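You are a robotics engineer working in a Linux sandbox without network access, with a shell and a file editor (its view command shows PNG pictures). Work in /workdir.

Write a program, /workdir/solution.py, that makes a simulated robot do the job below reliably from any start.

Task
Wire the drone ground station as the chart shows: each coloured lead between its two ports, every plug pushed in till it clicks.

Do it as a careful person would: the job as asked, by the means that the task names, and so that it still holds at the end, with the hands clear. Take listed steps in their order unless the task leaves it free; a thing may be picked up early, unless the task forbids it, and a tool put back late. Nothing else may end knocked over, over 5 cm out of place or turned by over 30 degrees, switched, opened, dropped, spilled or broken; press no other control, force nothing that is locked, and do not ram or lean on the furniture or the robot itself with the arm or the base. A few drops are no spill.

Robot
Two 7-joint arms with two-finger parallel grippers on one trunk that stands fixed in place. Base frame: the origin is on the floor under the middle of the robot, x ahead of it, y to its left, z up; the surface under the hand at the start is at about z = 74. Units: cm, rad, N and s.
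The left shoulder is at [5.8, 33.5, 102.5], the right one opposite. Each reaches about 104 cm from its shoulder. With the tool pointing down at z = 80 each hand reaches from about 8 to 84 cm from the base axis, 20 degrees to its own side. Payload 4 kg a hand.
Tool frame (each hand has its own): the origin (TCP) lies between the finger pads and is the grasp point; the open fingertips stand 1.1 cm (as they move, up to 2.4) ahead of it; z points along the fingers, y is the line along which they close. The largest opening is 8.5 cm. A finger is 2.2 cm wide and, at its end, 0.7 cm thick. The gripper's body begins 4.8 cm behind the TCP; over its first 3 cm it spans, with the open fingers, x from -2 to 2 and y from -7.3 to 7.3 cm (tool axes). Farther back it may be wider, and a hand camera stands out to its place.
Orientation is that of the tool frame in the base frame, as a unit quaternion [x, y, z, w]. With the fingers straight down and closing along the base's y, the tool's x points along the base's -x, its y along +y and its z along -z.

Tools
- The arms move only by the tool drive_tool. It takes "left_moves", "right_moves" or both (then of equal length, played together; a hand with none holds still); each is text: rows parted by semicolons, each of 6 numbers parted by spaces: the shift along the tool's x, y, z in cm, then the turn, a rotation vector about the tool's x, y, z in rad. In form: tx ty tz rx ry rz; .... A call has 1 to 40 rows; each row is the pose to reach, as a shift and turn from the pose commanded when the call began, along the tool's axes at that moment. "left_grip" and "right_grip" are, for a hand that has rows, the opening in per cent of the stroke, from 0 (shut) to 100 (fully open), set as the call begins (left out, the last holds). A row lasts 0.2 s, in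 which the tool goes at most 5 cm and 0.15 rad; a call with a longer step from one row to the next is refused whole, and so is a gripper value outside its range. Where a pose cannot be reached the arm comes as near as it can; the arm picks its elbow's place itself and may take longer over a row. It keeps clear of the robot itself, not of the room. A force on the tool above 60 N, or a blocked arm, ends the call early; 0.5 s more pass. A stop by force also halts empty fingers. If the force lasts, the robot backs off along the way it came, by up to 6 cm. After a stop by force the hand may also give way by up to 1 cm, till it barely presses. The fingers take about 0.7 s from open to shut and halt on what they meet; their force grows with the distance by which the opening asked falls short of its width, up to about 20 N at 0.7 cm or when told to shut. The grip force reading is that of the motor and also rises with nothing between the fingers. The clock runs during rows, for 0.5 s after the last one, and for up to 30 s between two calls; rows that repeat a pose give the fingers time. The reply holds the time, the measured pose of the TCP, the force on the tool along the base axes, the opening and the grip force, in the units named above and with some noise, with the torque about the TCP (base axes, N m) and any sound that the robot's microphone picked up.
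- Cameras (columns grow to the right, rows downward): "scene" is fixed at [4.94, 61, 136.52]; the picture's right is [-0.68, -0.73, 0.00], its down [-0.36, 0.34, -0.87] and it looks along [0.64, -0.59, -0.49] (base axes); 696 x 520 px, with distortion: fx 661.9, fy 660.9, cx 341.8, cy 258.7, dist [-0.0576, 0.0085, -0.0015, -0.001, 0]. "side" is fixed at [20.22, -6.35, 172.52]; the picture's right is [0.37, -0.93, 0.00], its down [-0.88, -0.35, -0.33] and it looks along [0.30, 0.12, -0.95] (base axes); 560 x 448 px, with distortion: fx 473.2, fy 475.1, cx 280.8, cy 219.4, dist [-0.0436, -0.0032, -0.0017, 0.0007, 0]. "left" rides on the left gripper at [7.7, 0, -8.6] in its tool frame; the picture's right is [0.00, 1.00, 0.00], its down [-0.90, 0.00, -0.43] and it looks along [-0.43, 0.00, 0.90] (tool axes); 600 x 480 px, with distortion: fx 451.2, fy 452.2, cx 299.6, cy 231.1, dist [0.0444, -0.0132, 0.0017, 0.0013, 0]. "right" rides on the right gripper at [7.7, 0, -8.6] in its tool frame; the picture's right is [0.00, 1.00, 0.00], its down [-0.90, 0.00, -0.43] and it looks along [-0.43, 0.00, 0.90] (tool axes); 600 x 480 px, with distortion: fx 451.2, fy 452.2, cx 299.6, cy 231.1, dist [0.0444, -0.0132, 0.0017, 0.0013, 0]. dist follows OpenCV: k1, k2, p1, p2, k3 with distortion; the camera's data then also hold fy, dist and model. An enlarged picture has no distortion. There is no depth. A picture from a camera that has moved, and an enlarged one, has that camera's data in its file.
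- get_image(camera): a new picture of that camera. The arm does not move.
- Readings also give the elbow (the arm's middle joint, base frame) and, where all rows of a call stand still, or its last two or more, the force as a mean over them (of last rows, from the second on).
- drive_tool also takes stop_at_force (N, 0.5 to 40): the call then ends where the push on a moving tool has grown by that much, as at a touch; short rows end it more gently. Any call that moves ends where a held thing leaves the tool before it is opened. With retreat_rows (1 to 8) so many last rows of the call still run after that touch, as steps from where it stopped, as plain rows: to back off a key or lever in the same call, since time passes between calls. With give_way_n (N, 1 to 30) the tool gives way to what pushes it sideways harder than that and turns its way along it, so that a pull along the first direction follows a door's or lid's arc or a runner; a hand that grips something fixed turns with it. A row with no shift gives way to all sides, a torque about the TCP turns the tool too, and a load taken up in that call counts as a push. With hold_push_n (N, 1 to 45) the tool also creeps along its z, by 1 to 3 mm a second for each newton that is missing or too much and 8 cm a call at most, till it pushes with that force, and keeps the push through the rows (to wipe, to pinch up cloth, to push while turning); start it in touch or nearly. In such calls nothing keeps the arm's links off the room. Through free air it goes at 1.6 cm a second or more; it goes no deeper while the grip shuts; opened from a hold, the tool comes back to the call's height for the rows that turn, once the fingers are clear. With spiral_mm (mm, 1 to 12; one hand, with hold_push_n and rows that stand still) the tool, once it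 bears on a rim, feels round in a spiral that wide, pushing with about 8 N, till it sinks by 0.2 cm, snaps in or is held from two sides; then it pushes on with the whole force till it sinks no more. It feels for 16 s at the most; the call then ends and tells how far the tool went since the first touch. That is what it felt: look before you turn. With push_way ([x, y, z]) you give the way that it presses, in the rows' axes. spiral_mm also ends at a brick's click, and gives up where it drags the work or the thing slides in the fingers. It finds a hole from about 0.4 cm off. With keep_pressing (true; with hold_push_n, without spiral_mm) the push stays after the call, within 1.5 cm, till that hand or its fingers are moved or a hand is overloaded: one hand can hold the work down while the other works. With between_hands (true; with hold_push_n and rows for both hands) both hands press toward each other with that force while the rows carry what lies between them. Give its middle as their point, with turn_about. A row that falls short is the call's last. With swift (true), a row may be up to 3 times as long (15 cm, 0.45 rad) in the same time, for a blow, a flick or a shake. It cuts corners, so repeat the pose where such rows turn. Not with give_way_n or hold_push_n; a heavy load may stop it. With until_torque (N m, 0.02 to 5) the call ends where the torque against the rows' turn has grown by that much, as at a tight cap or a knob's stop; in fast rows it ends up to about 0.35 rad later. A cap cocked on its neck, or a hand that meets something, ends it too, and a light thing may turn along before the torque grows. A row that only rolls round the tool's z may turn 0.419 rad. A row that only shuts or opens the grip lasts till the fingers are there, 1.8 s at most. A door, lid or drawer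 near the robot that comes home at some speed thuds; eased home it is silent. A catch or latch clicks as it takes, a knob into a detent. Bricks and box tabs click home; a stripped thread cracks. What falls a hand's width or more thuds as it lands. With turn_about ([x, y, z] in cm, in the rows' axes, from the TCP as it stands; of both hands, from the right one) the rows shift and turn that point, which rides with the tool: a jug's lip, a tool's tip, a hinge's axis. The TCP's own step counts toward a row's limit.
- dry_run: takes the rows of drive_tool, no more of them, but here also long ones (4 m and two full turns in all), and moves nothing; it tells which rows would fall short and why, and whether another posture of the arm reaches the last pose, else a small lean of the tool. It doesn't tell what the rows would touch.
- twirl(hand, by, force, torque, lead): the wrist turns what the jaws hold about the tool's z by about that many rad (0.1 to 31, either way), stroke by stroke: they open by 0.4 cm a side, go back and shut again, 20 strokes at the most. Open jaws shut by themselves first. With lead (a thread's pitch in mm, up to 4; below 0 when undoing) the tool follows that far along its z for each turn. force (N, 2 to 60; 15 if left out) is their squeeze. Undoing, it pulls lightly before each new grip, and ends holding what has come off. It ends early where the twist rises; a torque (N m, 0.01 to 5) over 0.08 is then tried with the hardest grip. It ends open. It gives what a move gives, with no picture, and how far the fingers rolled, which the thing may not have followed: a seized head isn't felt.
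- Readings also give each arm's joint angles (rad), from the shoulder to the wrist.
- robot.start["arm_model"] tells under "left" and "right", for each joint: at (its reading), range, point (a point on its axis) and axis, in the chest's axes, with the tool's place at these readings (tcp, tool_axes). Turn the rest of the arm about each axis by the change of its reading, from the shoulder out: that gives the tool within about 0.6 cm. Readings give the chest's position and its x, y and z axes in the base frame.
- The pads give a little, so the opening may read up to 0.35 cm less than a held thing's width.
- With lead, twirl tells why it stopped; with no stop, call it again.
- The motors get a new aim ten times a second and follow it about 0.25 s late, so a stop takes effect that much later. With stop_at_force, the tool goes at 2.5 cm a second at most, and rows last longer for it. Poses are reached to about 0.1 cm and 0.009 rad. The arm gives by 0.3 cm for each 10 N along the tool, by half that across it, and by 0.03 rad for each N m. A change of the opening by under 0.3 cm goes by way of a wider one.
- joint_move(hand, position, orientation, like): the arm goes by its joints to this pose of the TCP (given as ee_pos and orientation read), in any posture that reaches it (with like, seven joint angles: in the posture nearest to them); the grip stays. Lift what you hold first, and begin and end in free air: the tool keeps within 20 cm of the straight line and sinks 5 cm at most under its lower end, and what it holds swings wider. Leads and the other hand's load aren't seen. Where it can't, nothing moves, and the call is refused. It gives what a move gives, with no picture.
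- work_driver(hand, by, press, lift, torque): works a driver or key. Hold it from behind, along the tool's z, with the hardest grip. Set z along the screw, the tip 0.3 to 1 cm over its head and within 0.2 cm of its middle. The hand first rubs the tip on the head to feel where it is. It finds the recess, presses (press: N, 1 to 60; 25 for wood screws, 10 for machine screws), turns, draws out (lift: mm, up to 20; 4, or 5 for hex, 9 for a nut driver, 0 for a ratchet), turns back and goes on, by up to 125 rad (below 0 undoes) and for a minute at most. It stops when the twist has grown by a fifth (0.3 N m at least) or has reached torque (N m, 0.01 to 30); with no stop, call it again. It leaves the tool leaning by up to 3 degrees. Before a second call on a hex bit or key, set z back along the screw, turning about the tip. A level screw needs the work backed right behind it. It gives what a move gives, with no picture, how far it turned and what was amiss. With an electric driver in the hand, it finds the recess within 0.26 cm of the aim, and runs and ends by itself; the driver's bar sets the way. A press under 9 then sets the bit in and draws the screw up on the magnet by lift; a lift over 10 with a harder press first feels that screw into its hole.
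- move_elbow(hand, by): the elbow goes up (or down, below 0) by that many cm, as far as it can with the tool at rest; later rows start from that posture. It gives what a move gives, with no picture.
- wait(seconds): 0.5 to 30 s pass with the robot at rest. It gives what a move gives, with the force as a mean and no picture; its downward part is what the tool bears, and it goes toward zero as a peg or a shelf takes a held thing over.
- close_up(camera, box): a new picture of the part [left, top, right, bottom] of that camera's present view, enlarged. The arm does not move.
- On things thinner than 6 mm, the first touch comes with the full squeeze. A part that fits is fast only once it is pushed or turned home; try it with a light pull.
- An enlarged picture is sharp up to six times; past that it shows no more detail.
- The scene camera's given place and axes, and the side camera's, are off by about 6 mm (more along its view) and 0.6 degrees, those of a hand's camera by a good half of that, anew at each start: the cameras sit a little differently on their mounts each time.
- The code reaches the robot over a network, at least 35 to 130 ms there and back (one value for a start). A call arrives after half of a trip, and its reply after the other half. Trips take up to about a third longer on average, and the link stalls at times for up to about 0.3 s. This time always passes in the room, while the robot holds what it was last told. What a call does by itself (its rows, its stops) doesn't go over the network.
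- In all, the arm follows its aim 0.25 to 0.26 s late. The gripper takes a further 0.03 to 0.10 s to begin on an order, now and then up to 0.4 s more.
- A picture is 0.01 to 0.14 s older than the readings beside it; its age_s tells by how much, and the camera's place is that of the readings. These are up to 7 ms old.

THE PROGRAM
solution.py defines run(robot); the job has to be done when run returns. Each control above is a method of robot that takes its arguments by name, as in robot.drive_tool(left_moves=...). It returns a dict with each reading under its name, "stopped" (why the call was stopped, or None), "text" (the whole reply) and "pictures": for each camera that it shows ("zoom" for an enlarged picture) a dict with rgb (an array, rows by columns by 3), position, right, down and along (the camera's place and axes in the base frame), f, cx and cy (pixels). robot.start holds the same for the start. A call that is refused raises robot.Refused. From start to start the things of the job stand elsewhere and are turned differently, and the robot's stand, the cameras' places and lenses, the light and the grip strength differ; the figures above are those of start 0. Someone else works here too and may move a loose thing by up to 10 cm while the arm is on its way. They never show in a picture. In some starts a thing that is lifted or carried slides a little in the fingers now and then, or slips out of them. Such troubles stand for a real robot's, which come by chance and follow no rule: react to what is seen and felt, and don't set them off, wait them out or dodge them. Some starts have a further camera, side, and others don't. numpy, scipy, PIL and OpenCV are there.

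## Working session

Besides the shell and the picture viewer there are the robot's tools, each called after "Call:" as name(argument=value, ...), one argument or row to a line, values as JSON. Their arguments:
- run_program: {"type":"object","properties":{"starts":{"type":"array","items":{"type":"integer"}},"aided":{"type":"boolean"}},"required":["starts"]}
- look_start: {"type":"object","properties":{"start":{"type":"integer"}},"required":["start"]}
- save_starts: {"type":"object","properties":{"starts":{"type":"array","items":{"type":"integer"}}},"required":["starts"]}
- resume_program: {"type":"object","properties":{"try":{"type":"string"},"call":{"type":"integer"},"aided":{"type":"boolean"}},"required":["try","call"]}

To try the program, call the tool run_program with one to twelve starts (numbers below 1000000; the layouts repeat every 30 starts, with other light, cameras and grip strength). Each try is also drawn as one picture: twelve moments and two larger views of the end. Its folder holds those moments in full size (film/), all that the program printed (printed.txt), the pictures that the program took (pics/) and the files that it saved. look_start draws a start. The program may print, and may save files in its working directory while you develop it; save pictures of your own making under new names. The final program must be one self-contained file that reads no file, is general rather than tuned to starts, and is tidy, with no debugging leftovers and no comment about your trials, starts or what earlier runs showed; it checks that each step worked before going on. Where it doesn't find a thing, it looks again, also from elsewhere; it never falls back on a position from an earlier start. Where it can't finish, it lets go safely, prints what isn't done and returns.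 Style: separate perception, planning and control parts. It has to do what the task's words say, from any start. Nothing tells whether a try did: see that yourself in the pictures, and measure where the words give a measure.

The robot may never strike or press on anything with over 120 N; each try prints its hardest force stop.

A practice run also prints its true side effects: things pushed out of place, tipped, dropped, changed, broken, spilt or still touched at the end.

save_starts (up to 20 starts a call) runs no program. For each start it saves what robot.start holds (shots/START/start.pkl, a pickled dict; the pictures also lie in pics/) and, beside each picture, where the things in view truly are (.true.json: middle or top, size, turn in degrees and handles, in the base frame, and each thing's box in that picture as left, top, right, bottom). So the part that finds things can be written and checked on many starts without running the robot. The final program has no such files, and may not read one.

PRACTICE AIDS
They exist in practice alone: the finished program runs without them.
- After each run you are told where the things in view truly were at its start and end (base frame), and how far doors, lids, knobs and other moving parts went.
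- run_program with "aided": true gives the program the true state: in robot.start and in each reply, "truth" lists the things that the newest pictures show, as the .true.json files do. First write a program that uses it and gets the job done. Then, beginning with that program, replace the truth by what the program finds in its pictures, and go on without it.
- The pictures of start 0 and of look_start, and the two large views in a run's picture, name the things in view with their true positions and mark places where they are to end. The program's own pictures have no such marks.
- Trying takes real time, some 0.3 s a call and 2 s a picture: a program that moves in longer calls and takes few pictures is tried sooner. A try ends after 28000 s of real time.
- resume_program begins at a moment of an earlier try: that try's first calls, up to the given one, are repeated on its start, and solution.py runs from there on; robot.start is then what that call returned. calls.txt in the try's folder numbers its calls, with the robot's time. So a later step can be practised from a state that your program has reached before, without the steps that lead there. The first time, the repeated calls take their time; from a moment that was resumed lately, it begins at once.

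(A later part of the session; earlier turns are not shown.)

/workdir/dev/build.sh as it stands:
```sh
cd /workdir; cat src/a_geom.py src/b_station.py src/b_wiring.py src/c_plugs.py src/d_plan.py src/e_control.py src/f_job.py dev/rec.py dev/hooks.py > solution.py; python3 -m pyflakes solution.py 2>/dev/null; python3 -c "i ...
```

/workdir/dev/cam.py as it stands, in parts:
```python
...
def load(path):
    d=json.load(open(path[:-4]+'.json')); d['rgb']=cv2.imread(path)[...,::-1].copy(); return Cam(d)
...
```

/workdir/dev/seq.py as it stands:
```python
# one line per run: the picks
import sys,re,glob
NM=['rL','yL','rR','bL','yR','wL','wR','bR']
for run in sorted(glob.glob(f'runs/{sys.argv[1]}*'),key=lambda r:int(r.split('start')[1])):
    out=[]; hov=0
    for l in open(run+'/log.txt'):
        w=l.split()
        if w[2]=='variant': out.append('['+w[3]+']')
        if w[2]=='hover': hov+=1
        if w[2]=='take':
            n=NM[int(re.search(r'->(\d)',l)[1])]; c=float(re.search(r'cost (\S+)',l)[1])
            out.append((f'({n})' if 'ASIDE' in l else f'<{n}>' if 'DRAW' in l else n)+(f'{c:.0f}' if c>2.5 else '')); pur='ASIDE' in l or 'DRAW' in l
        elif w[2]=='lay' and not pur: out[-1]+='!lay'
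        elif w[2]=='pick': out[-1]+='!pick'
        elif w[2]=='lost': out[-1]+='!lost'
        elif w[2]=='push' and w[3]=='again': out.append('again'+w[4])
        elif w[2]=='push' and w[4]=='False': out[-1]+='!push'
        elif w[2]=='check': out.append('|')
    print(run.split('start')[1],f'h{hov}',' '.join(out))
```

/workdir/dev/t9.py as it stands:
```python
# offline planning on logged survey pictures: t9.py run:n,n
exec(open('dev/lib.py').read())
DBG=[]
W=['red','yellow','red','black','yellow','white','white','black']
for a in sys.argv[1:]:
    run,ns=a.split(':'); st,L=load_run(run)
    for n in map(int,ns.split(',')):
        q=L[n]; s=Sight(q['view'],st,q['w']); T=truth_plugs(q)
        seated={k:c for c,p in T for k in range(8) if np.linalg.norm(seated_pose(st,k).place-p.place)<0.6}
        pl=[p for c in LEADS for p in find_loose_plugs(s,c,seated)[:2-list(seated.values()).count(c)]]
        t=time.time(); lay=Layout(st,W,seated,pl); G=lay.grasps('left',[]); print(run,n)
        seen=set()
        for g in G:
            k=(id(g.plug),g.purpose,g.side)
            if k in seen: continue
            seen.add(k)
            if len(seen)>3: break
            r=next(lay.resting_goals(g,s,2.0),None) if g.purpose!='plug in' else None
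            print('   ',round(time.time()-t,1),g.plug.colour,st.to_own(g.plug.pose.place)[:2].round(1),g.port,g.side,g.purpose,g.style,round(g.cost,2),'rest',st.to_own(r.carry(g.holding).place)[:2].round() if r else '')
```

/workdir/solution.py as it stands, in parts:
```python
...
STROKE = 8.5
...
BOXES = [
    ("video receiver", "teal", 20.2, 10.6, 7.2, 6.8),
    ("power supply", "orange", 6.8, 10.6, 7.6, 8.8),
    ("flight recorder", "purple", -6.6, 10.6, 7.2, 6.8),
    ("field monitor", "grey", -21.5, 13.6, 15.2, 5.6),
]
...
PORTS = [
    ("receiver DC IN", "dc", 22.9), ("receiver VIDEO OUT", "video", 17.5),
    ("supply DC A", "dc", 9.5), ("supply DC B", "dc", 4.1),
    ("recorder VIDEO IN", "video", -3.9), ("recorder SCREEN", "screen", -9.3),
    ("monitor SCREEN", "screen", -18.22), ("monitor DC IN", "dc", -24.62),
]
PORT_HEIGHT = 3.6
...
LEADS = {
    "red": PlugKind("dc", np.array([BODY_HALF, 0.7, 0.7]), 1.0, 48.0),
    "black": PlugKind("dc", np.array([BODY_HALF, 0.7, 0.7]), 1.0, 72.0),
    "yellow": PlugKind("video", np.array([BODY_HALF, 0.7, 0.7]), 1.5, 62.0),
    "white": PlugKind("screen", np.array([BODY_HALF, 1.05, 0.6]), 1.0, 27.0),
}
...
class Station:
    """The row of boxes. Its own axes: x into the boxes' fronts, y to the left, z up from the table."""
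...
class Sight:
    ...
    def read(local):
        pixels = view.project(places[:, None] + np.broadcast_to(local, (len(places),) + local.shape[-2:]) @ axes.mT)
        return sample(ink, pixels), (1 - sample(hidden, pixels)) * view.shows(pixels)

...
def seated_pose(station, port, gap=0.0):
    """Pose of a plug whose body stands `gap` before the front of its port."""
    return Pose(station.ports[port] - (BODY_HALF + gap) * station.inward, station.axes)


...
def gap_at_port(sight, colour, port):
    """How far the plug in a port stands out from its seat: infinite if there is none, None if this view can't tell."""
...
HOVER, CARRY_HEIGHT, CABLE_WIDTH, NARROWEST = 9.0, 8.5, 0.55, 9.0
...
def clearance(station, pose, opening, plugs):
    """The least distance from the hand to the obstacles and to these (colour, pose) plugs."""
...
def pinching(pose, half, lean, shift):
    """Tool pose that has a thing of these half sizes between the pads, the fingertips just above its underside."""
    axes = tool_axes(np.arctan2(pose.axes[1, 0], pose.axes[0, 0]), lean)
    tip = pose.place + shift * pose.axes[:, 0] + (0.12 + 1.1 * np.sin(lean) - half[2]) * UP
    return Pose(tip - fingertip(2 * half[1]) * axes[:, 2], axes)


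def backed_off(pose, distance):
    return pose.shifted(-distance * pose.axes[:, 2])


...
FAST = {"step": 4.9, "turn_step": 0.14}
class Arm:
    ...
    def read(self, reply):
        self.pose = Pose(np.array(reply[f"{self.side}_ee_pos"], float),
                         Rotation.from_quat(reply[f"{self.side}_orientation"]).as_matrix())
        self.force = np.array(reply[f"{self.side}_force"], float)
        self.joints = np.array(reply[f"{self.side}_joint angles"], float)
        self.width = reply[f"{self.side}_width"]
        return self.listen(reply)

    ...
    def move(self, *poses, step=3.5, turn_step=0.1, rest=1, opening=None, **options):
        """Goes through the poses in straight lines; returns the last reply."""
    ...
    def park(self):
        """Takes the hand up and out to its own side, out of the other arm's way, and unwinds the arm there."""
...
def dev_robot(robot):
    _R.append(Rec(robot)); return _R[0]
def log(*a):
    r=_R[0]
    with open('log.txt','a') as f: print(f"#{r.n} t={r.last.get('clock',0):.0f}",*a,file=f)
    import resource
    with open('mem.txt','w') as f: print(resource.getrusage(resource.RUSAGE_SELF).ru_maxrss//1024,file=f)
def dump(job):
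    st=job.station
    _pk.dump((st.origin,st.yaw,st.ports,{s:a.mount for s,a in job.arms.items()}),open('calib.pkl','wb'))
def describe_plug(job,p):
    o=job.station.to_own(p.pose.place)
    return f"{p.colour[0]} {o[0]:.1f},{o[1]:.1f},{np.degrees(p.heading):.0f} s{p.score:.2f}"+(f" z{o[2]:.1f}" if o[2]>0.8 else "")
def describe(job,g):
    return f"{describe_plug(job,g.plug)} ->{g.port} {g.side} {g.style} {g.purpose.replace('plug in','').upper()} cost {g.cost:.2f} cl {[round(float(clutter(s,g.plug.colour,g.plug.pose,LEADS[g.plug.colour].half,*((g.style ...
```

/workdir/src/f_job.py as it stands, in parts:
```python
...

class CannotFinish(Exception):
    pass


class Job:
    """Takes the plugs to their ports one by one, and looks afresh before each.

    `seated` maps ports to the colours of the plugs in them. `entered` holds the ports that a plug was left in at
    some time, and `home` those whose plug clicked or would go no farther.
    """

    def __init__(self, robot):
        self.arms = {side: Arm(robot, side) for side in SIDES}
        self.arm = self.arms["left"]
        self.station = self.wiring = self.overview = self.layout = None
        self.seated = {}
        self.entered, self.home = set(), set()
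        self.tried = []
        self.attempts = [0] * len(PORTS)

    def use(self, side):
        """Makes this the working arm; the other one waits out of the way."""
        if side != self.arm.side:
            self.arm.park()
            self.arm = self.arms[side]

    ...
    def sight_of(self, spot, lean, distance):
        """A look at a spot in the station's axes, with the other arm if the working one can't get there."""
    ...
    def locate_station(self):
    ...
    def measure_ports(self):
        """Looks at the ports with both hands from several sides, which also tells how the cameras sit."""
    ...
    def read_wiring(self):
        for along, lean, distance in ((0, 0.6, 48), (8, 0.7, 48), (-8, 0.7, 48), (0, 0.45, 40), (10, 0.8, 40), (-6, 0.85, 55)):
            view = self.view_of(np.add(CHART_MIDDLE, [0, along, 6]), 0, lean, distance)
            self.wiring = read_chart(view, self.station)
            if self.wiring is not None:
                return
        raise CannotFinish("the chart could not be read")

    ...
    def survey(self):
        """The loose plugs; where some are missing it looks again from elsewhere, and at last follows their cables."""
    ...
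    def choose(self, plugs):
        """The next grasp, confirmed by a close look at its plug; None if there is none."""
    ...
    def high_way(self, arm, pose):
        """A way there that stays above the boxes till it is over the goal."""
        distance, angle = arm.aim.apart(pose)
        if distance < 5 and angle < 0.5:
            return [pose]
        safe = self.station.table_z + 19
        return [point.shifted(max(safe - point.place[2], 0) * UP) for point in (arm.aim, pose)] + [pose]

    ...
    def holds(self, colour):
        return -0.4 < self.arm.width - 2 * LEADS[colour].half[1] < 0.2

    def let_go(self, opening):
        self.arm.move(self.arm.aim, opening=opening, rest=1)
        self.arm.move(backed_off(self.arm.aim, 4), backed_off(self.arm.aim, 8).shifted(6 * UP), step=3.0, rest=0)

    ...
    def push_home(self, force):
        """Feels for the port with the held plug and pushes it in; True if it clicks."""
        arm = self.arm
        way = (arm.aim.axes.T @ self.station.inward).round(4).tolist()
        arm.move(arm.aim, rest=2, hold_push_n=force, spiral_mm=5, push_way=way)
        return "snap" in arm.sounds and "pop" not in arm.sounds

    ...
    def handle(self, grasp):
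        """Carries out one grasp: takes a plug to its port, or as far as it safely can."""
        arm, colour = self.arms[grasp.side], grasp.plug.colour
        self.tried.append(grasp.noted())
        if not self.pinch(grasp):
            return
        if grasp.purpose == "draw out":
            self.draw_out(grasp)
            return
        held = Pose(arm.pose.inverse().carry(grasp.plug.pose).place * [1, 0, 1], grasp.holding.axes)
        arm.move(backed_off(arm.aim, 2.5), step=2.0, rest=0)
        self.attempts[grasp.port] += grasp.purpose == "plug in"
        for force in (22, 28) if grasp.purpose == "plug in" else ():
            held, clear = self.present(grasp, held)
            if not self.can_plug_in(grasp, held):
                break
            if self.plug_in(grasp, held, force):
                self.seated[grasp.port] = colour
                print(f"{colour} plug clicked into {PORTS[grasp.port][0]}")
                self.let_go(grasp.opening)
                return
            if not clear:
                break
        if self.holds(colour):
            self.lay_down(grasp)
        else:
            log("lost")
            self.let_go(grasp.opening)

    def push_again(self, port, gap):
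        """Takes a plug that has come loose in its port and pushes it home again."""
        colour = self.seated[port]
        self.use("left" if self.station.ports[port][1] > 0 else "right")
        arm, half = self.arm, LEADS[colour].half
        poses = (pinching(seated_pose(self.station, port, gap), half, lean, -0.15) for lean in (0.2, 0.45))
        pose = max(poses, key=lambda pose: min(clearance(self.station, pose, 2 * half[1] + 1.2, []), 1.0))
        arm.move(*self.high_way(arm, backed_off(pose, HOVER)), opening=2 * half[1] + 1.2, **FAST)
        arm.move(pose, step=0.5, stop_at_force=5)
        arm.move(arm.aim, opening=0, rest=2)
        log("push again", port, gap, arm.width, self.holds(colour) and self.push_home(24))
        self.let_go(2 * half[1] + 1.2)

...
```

```bash
cd /workdir; python3 - <<'E'
def rep(a,b):
    global s
    assert s.count(a)==1,(s.count(a),a)
    s=s.replace(a,b)
p='src/f_job.py'; s=open(p).read()
rep('''    `seated` maps ports to the colours of the plugs in them. `entered` holds the ports that a plug was left in at
    some time, and `home` those whose plug clicked or would go no farther.
''','''    `seated` maps ports to the colours of the plugs in them. `clicked` holds the ports in which a plug has clicked
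    at some time, and `felt_home` those whose plug went no farther at a second push.
''')
rep("self.entered, self.home = set(), set()","self.clicked, self.felt_home = set(), set()")
rep('''                self.seated[grasp.port] = colour
''','''                self.seated[grasp.port] = colour
                self.clicked.add(grasp.port)
''')
a=s.index('    def push_again(')
s=s[:a]+'''    # ------------------------------------------------------------ checking

    def check_ports(self):
        """Looks at the ports whose plugs have clicked. Forgets plugs that are gone; returns the gaps of those that stand out."""
        for arm in self.arms.values():
            arm.heard_pop = False
        gaps = {}
        views = [(13.5, 0.0, 31), (-13.5, 0.0, 31)] + [(box[2], lean, 26) for lean in (-0.2, 0.15) for box in BOXES]
        for along, lean, distance in views:
            doubtful = [port for port in self.clicked if FLUSH < gaps.get(port, 1.0) < np.inf]
            if any(abs(PORTS[port][2] - along) < (12 if distance > 30 else 4) for port in doubtful):
                sight = self.sight_of([-1.5, along, PORT_HEIGHT], lean, distance)
                found = {port: gap_at_port(sight, self.wiring[port], port)
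                         for port in doubtful if abs(PORTS[port][2] - along) < 12}
                gaps.update({port: gap for port, gap in found.items() if gap is not None})
        log("check", {p: round(float(g), 2) for p, g in gaps.items()}, DBG); DBG.clear()
        self.seated = {port: self.wiring[port] for port in self.clicked
                       if gaps.get(port, 0 if port in self.seated else np.inf) < np.inf}
        return {port: gap for port, gap in gaps.items() if FLUSH < gap < np.inf and port not in self.felt_home}

    def push_again(self, port, gap):
        """Takes a plug that seems to stand out of its port and pushes it as far as it goes."""
        colour = self.seated[port]
        self.use("left" if self.station.ports[port][1] > 0 else "right")
        arm, half = self.arm, LEADS[colour].half
        opening = 2 * half[1] + 1.2
        poses = (pinching(seated_pose(self.station, port, gap), half, lean, -0.15) for lean in (0.2, 0.45))
        pose = max(poses, key=lambda pose: min(clearance(self.station, pose, opening, []), 1.0))
        arm.move(*self.high_way(arm, backed_off(pose, HOVER)), opening=opening, **FAST)
        arm.move(pose, step=0.5, stop_at_force=5)
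        arm.move(arm.aim, opening=0, rest=2)
        if not self.holds(colour):
            del self.seated[port]
        elif not self.push_home(24):
            self.felt_home.add(port)
        log("push again", port, gap, arm.width, port in self.seated, port in self.felt_home)
        self.let_go(opening)

    # ------------------------------------------------------------ the whole job

    def wire_up(self):
        self.locate_station()
        self.measure_ports()
        self.read_wiring()
        dump(self)
        idle = 0
        for _ in range(ROUNDS):
            if len(self.seated) < len(PORTS):
                plugs = self.survey()
                log("survey", " | ".join(describe_plug(self, plug) for plug in plugs))
                grasp = self.choose(plugs)
                idle = idle + 1 if grasp is None else 0
                if grasp is not None:
                    log("take", describe(self, grasp))
                    self.handle(grasp)
            if len(self.seated) == len(PORTS) or idle == 2 or any(arm.heard_pop for arm in self.arms.values()):
                standing_out = self.check_ports()
                if len(self.seated) == len(PORTS) and not standing_out:
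                    return
                for port, gap in standing_out.items():
                    self.push_again(port, gap)
            if idle > 5:
                raise CannotFinish("no way was found to take the remaining plugs")
        raise CannotFinish("too many attempts failed")

    def withdraw(self):
        """Lets go of whatever the working hand still holds, and takes it clear."""
        with suppress(self.arm.robot.Refused):
            if self.arm.width < STROKE / 2:
                self.let_go(STROKE / 2)
            self.arm.park()


def run(robot):
    robot = dev_robot(robot)
    job = Job(robot)
    try:
        job.wire_up()
        print("All eight plugs are in.")
    except (CannotFinish, robot.Refused) as trouble:
        missing = [name for port, (name, _, _) in enumerate(PORTS) if port not in job.seated]
        print(f"Not done: {trouble}. Ports still without a plug: {', '.join(missing) or 'none'}.")
    finally:
        job.withdraw()
'''
rep('''class CannotFinish(Exception):
    pass
''','''ROUNDS, FLUSH = 40, 0.45


class CannotFinish(Exception):
    """The job has to be given up, for the reason that this carries."""
''')
open(p,'w').write(s)
E
cat > dev/final.sh <<'E'
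# builds the final solution.py: the sources without the development lines
cd /workdir
python3 - <<'P'
import re,glob
parts=[open(f).read().strip('\n') for f in sorted(glob.glob('src/*.py'))]
text='\n\n\n'.join(parts)+'\n'
text=''.join(l for l in text.splitlines(True) if not re.match(r'\s*(log\(|dump\(|DBG\.|robot = dev_robot)',l))
open('solution.py','w').write(text)
P
python3 -m pyflakes solution.py 2>/dev/null; python3 -c "import solution"; grep -n 'log(\|DBG\|describe\|dump' solution.py | grep -v 'np.log'; awk 'length>125' solution.py | wc -l; wc -l solution.py
E
sh dev/final.sh; sh dev/build.sh; python3 dev/t9.py 017_start24:86,242; grep -B3 -A8 'take y' runs/018_start38/log.txt | tail -22 | cut -c1-200
```

```text
8
1587 solution.py
017_start24 86
    0.9 black [-14.4  20.8] 3 left set aside (0.2, -0.15) 0.21 rest [-9. 28.]
    0.9 black [-14.4  20.8] 3 right set aside (0.2, -0.15) 0.43 rest [-12.  28.]
    1.0 black [-14.4  20.8] 3 left draw out (0.0, 2) 3.49 rest [-16.   9.]
017_start24 242
    0.7 yellow [-1.  -6.7] 1 left draw out (0.0, 26) 12.53 rest [-10.  -0.]
    0.7 yellow [-1.  -6.7] 1 right draw out (0.0, 26) 12.93 rest [-10.  -0.]
#104 t=156 take b -11.3,20.6,6 s0.91 ->3 left (0.0, -0.15) SET ASIDE cost 0.70 cl [0.0, 0.0]
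#108 t=163 picked -0.07 1.41
#110 t=164 lay down [-9.  28.   0.7]
--
#165 t=245 push 22 True 0.05 [-0.4  0.1 -0.4]
#171 t=253 survey b -9.0,27.9,26 s0.79 | b -8.7,-22.1,-9 s0.68 | y -7.5,12.5,149 s0.91
#172 t=253 hover y -7.5,12.5,149 s0.91 ->4 left (0.2, -0.15)  cost 1.14 cl [0.1]
#175 t=260 take y -7.7,11.8,122 s0.73 z1.4 ->4 left (0.2, -0.15)  cost 4.74 cl [1.0, 0.1]
#179 t=266 picked -0.07 1.4
#182 t=273 held 0.57 [-0.05  0.    0.25] [-0.    0.39 -0.  ] [ 0.   0.5 -0.1]
#183 t=273 lay down [-18.    4.    0.7]
#191 t=285 survey b -9.0,27.9,26 s0.78 | b -8.8,-22.1,-10 s0.70 | y -18.9,4.1,73 s0.91
#192 t=285 hover y -18.9,4.1,73 s0.91 ->4 left (0.2, -0.15)  cost 0.11 cl [0.0]
#195 t=290 take y -18.9,4.1,69 s0.89 ->4 left (0.2, -0.15)  cost 0.16 cl [0.1, 0.0]
#199 t=297 picked 0.0 1.4
#202 t=302 held 0.79 [-0.07 -0.   -0.  ] [-0.    0.02  0.  ] [ 0.4 -0.3  0. ]
#206 t=309 push 22 True -0.02 [-2.3 -0.6  0.6]
#210 t=314 survey b -9.0,27.9,26 s0.73 | b -8.8,-22.0,-10 s0.72
#212 t=314 hover b -9.0,27.9,26 s0.73 ->3 left (0.2, -0.15)  cost 4.74 cl [1.2]
#215 t=319 take b -9.0,27.9,25 s0.91 ->3 left (0.2, -0.15)  cost 4.11 cl [1.2, 0.1]
#219 t=325 picked 0.0 1.39
#222 t=331 held 0.76 [-0.04  0.   -0.02] [ 0.    0.03 -0.  ] [ 0.1  0.1 -0.9]
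```

```bash
cd /workdir; cat > dev/resume.sh <<'E'
# resume.sh RUN "ports seated"
cd /workdir; sh dev/build.sh
cat >> solution.py <<P

def _restore(self):
    o,y,p,m=_pk.load(open('/workdir/runs/$1/calib.pkl','rb')); self.station=Station(o,y,p)
    for s,a in self.arms.items(): a.mount=m[s]; a.park()
    self.wiring=['red','yellow','red','black','yellow','white','white','black']
    self.seated={k:self.wiring[k] for k in [$2]}; self.clicked=set(self.seated)
Job.locate_station=_restore; Job.measure_ports=Job.read_wiring=lambda self:None
P
E
sh dev/resume.sh 017_start24 0,2,3,4,5,6,7; sed -n 238,246p runs/017_start24/calls.txt | cut -c1-150
```

```text
238 417.9 s drive_tool
239 419.1 s drive_tool
240 420.9 s drive_tool
241 423.3 s drive_tool
242 423.4 s get_image
243 425.3 s drive_tool
244 425.4 s get_image
245 428.2 s drive_tool
246 428.3 s get_image
```

Call:
resume_program(
  try="017_start24",
  call=242,
  aided=true,
)

```text
start 24: the program ran to its end; ended at 905 s after 254 calls; force stops 0; side effects: none; picture: runs/019_start24/film.png
truly, at the start (base frame, cm): black lead middle [36.5, 0.5, 74.3]; black plug middle [44.6, 24.0, 74.7], turned -79.0 degrees; black plug middle [52.7, -18.3, 74.7], turned -79.0 degrees; yellow lead middle [39.9, -7.0, 74.4]; yellow plug middle [54.5, 8.6, 74.7], turned -97.0 degrees; yellow plug middle [50.3, -24.1, 74.7], turned -97.0 degrees; red lead middle [39.1, 4.9, 74.3]; red plug middle [50.4, 14.2, 74.7], turned -103.0 degrees; red plug middle [45.3, -8.2, 74.7], turned -103.0 degrees; white lead middle [41.8, 0.9, 74.3]; white plug middle [46.0, 9.1, 74.6], turned -72.0 degrees; white plug middle [50.1, -3.2, 74.6], turned -72.0 degrees; battery cell middle [44.8, -34.4, 78.0], turned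 -90.0 degrees; battery cell middle [50.0, -34.4, 78.0], turned -90.0 degrees; battery cell middle [55.2, -34.4, 78.0], turned -90.0 degrees; battery cell middle [44.8, -39.6, 78.0], turned -90.0 degrees
truly, at the end (base frame, cm): black lead middle [42.5, -5.3, 75.4]; black plug middle [57.5, 7.2, 77.7], turned -90.0 degrees; black plug middle [57.5, -21.5, 77.7], turned -90.0 degrees; yellow lead middle [44.4, 6.6, 75.9]; yellow plug middle [57.7, -0.8, 77.6], turned 90.0 degrees; yellow plug middle [57.7, 20.6, 77.6], turned -89.0 degrees; red lead middle [47.5, 19.5, 75.8]; red plug middle [57.4, 26.0, 77.6], turned -90.0 degrees; red plug middle [57.5, 12.6, 77.6], turned -90.0 degrees; white lead middle [50.4, -10.1, 77.0]; white plug middle [57.4, -6.1, 77.6], turned -92.0 degrees; white plug middle [57.5, -15.1, 77.6], turned -91.0 degrees; cell spacer middle [42.1, -56.0, 76.0], turned -90.0 degrees; contact board middle [35.9, -56.0, 76.3], turned -90.0 degrees; pack parts board middle [39.0, -56.0, 74.7], turned -90.0 degrees; battery cell middle [44.8, -39.6, 78.0], turned -90.0 degrees
yellow plug clicked into receiver VIDEO OUT
white plug clicked into monitor SCREEN
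red plug clicked into supply DC A
black plug clicked into supply DC B
black plug clicked into monitor DC IN
yellow plug clicked into recorder VIDEO IN
All eight plugs are in.
```

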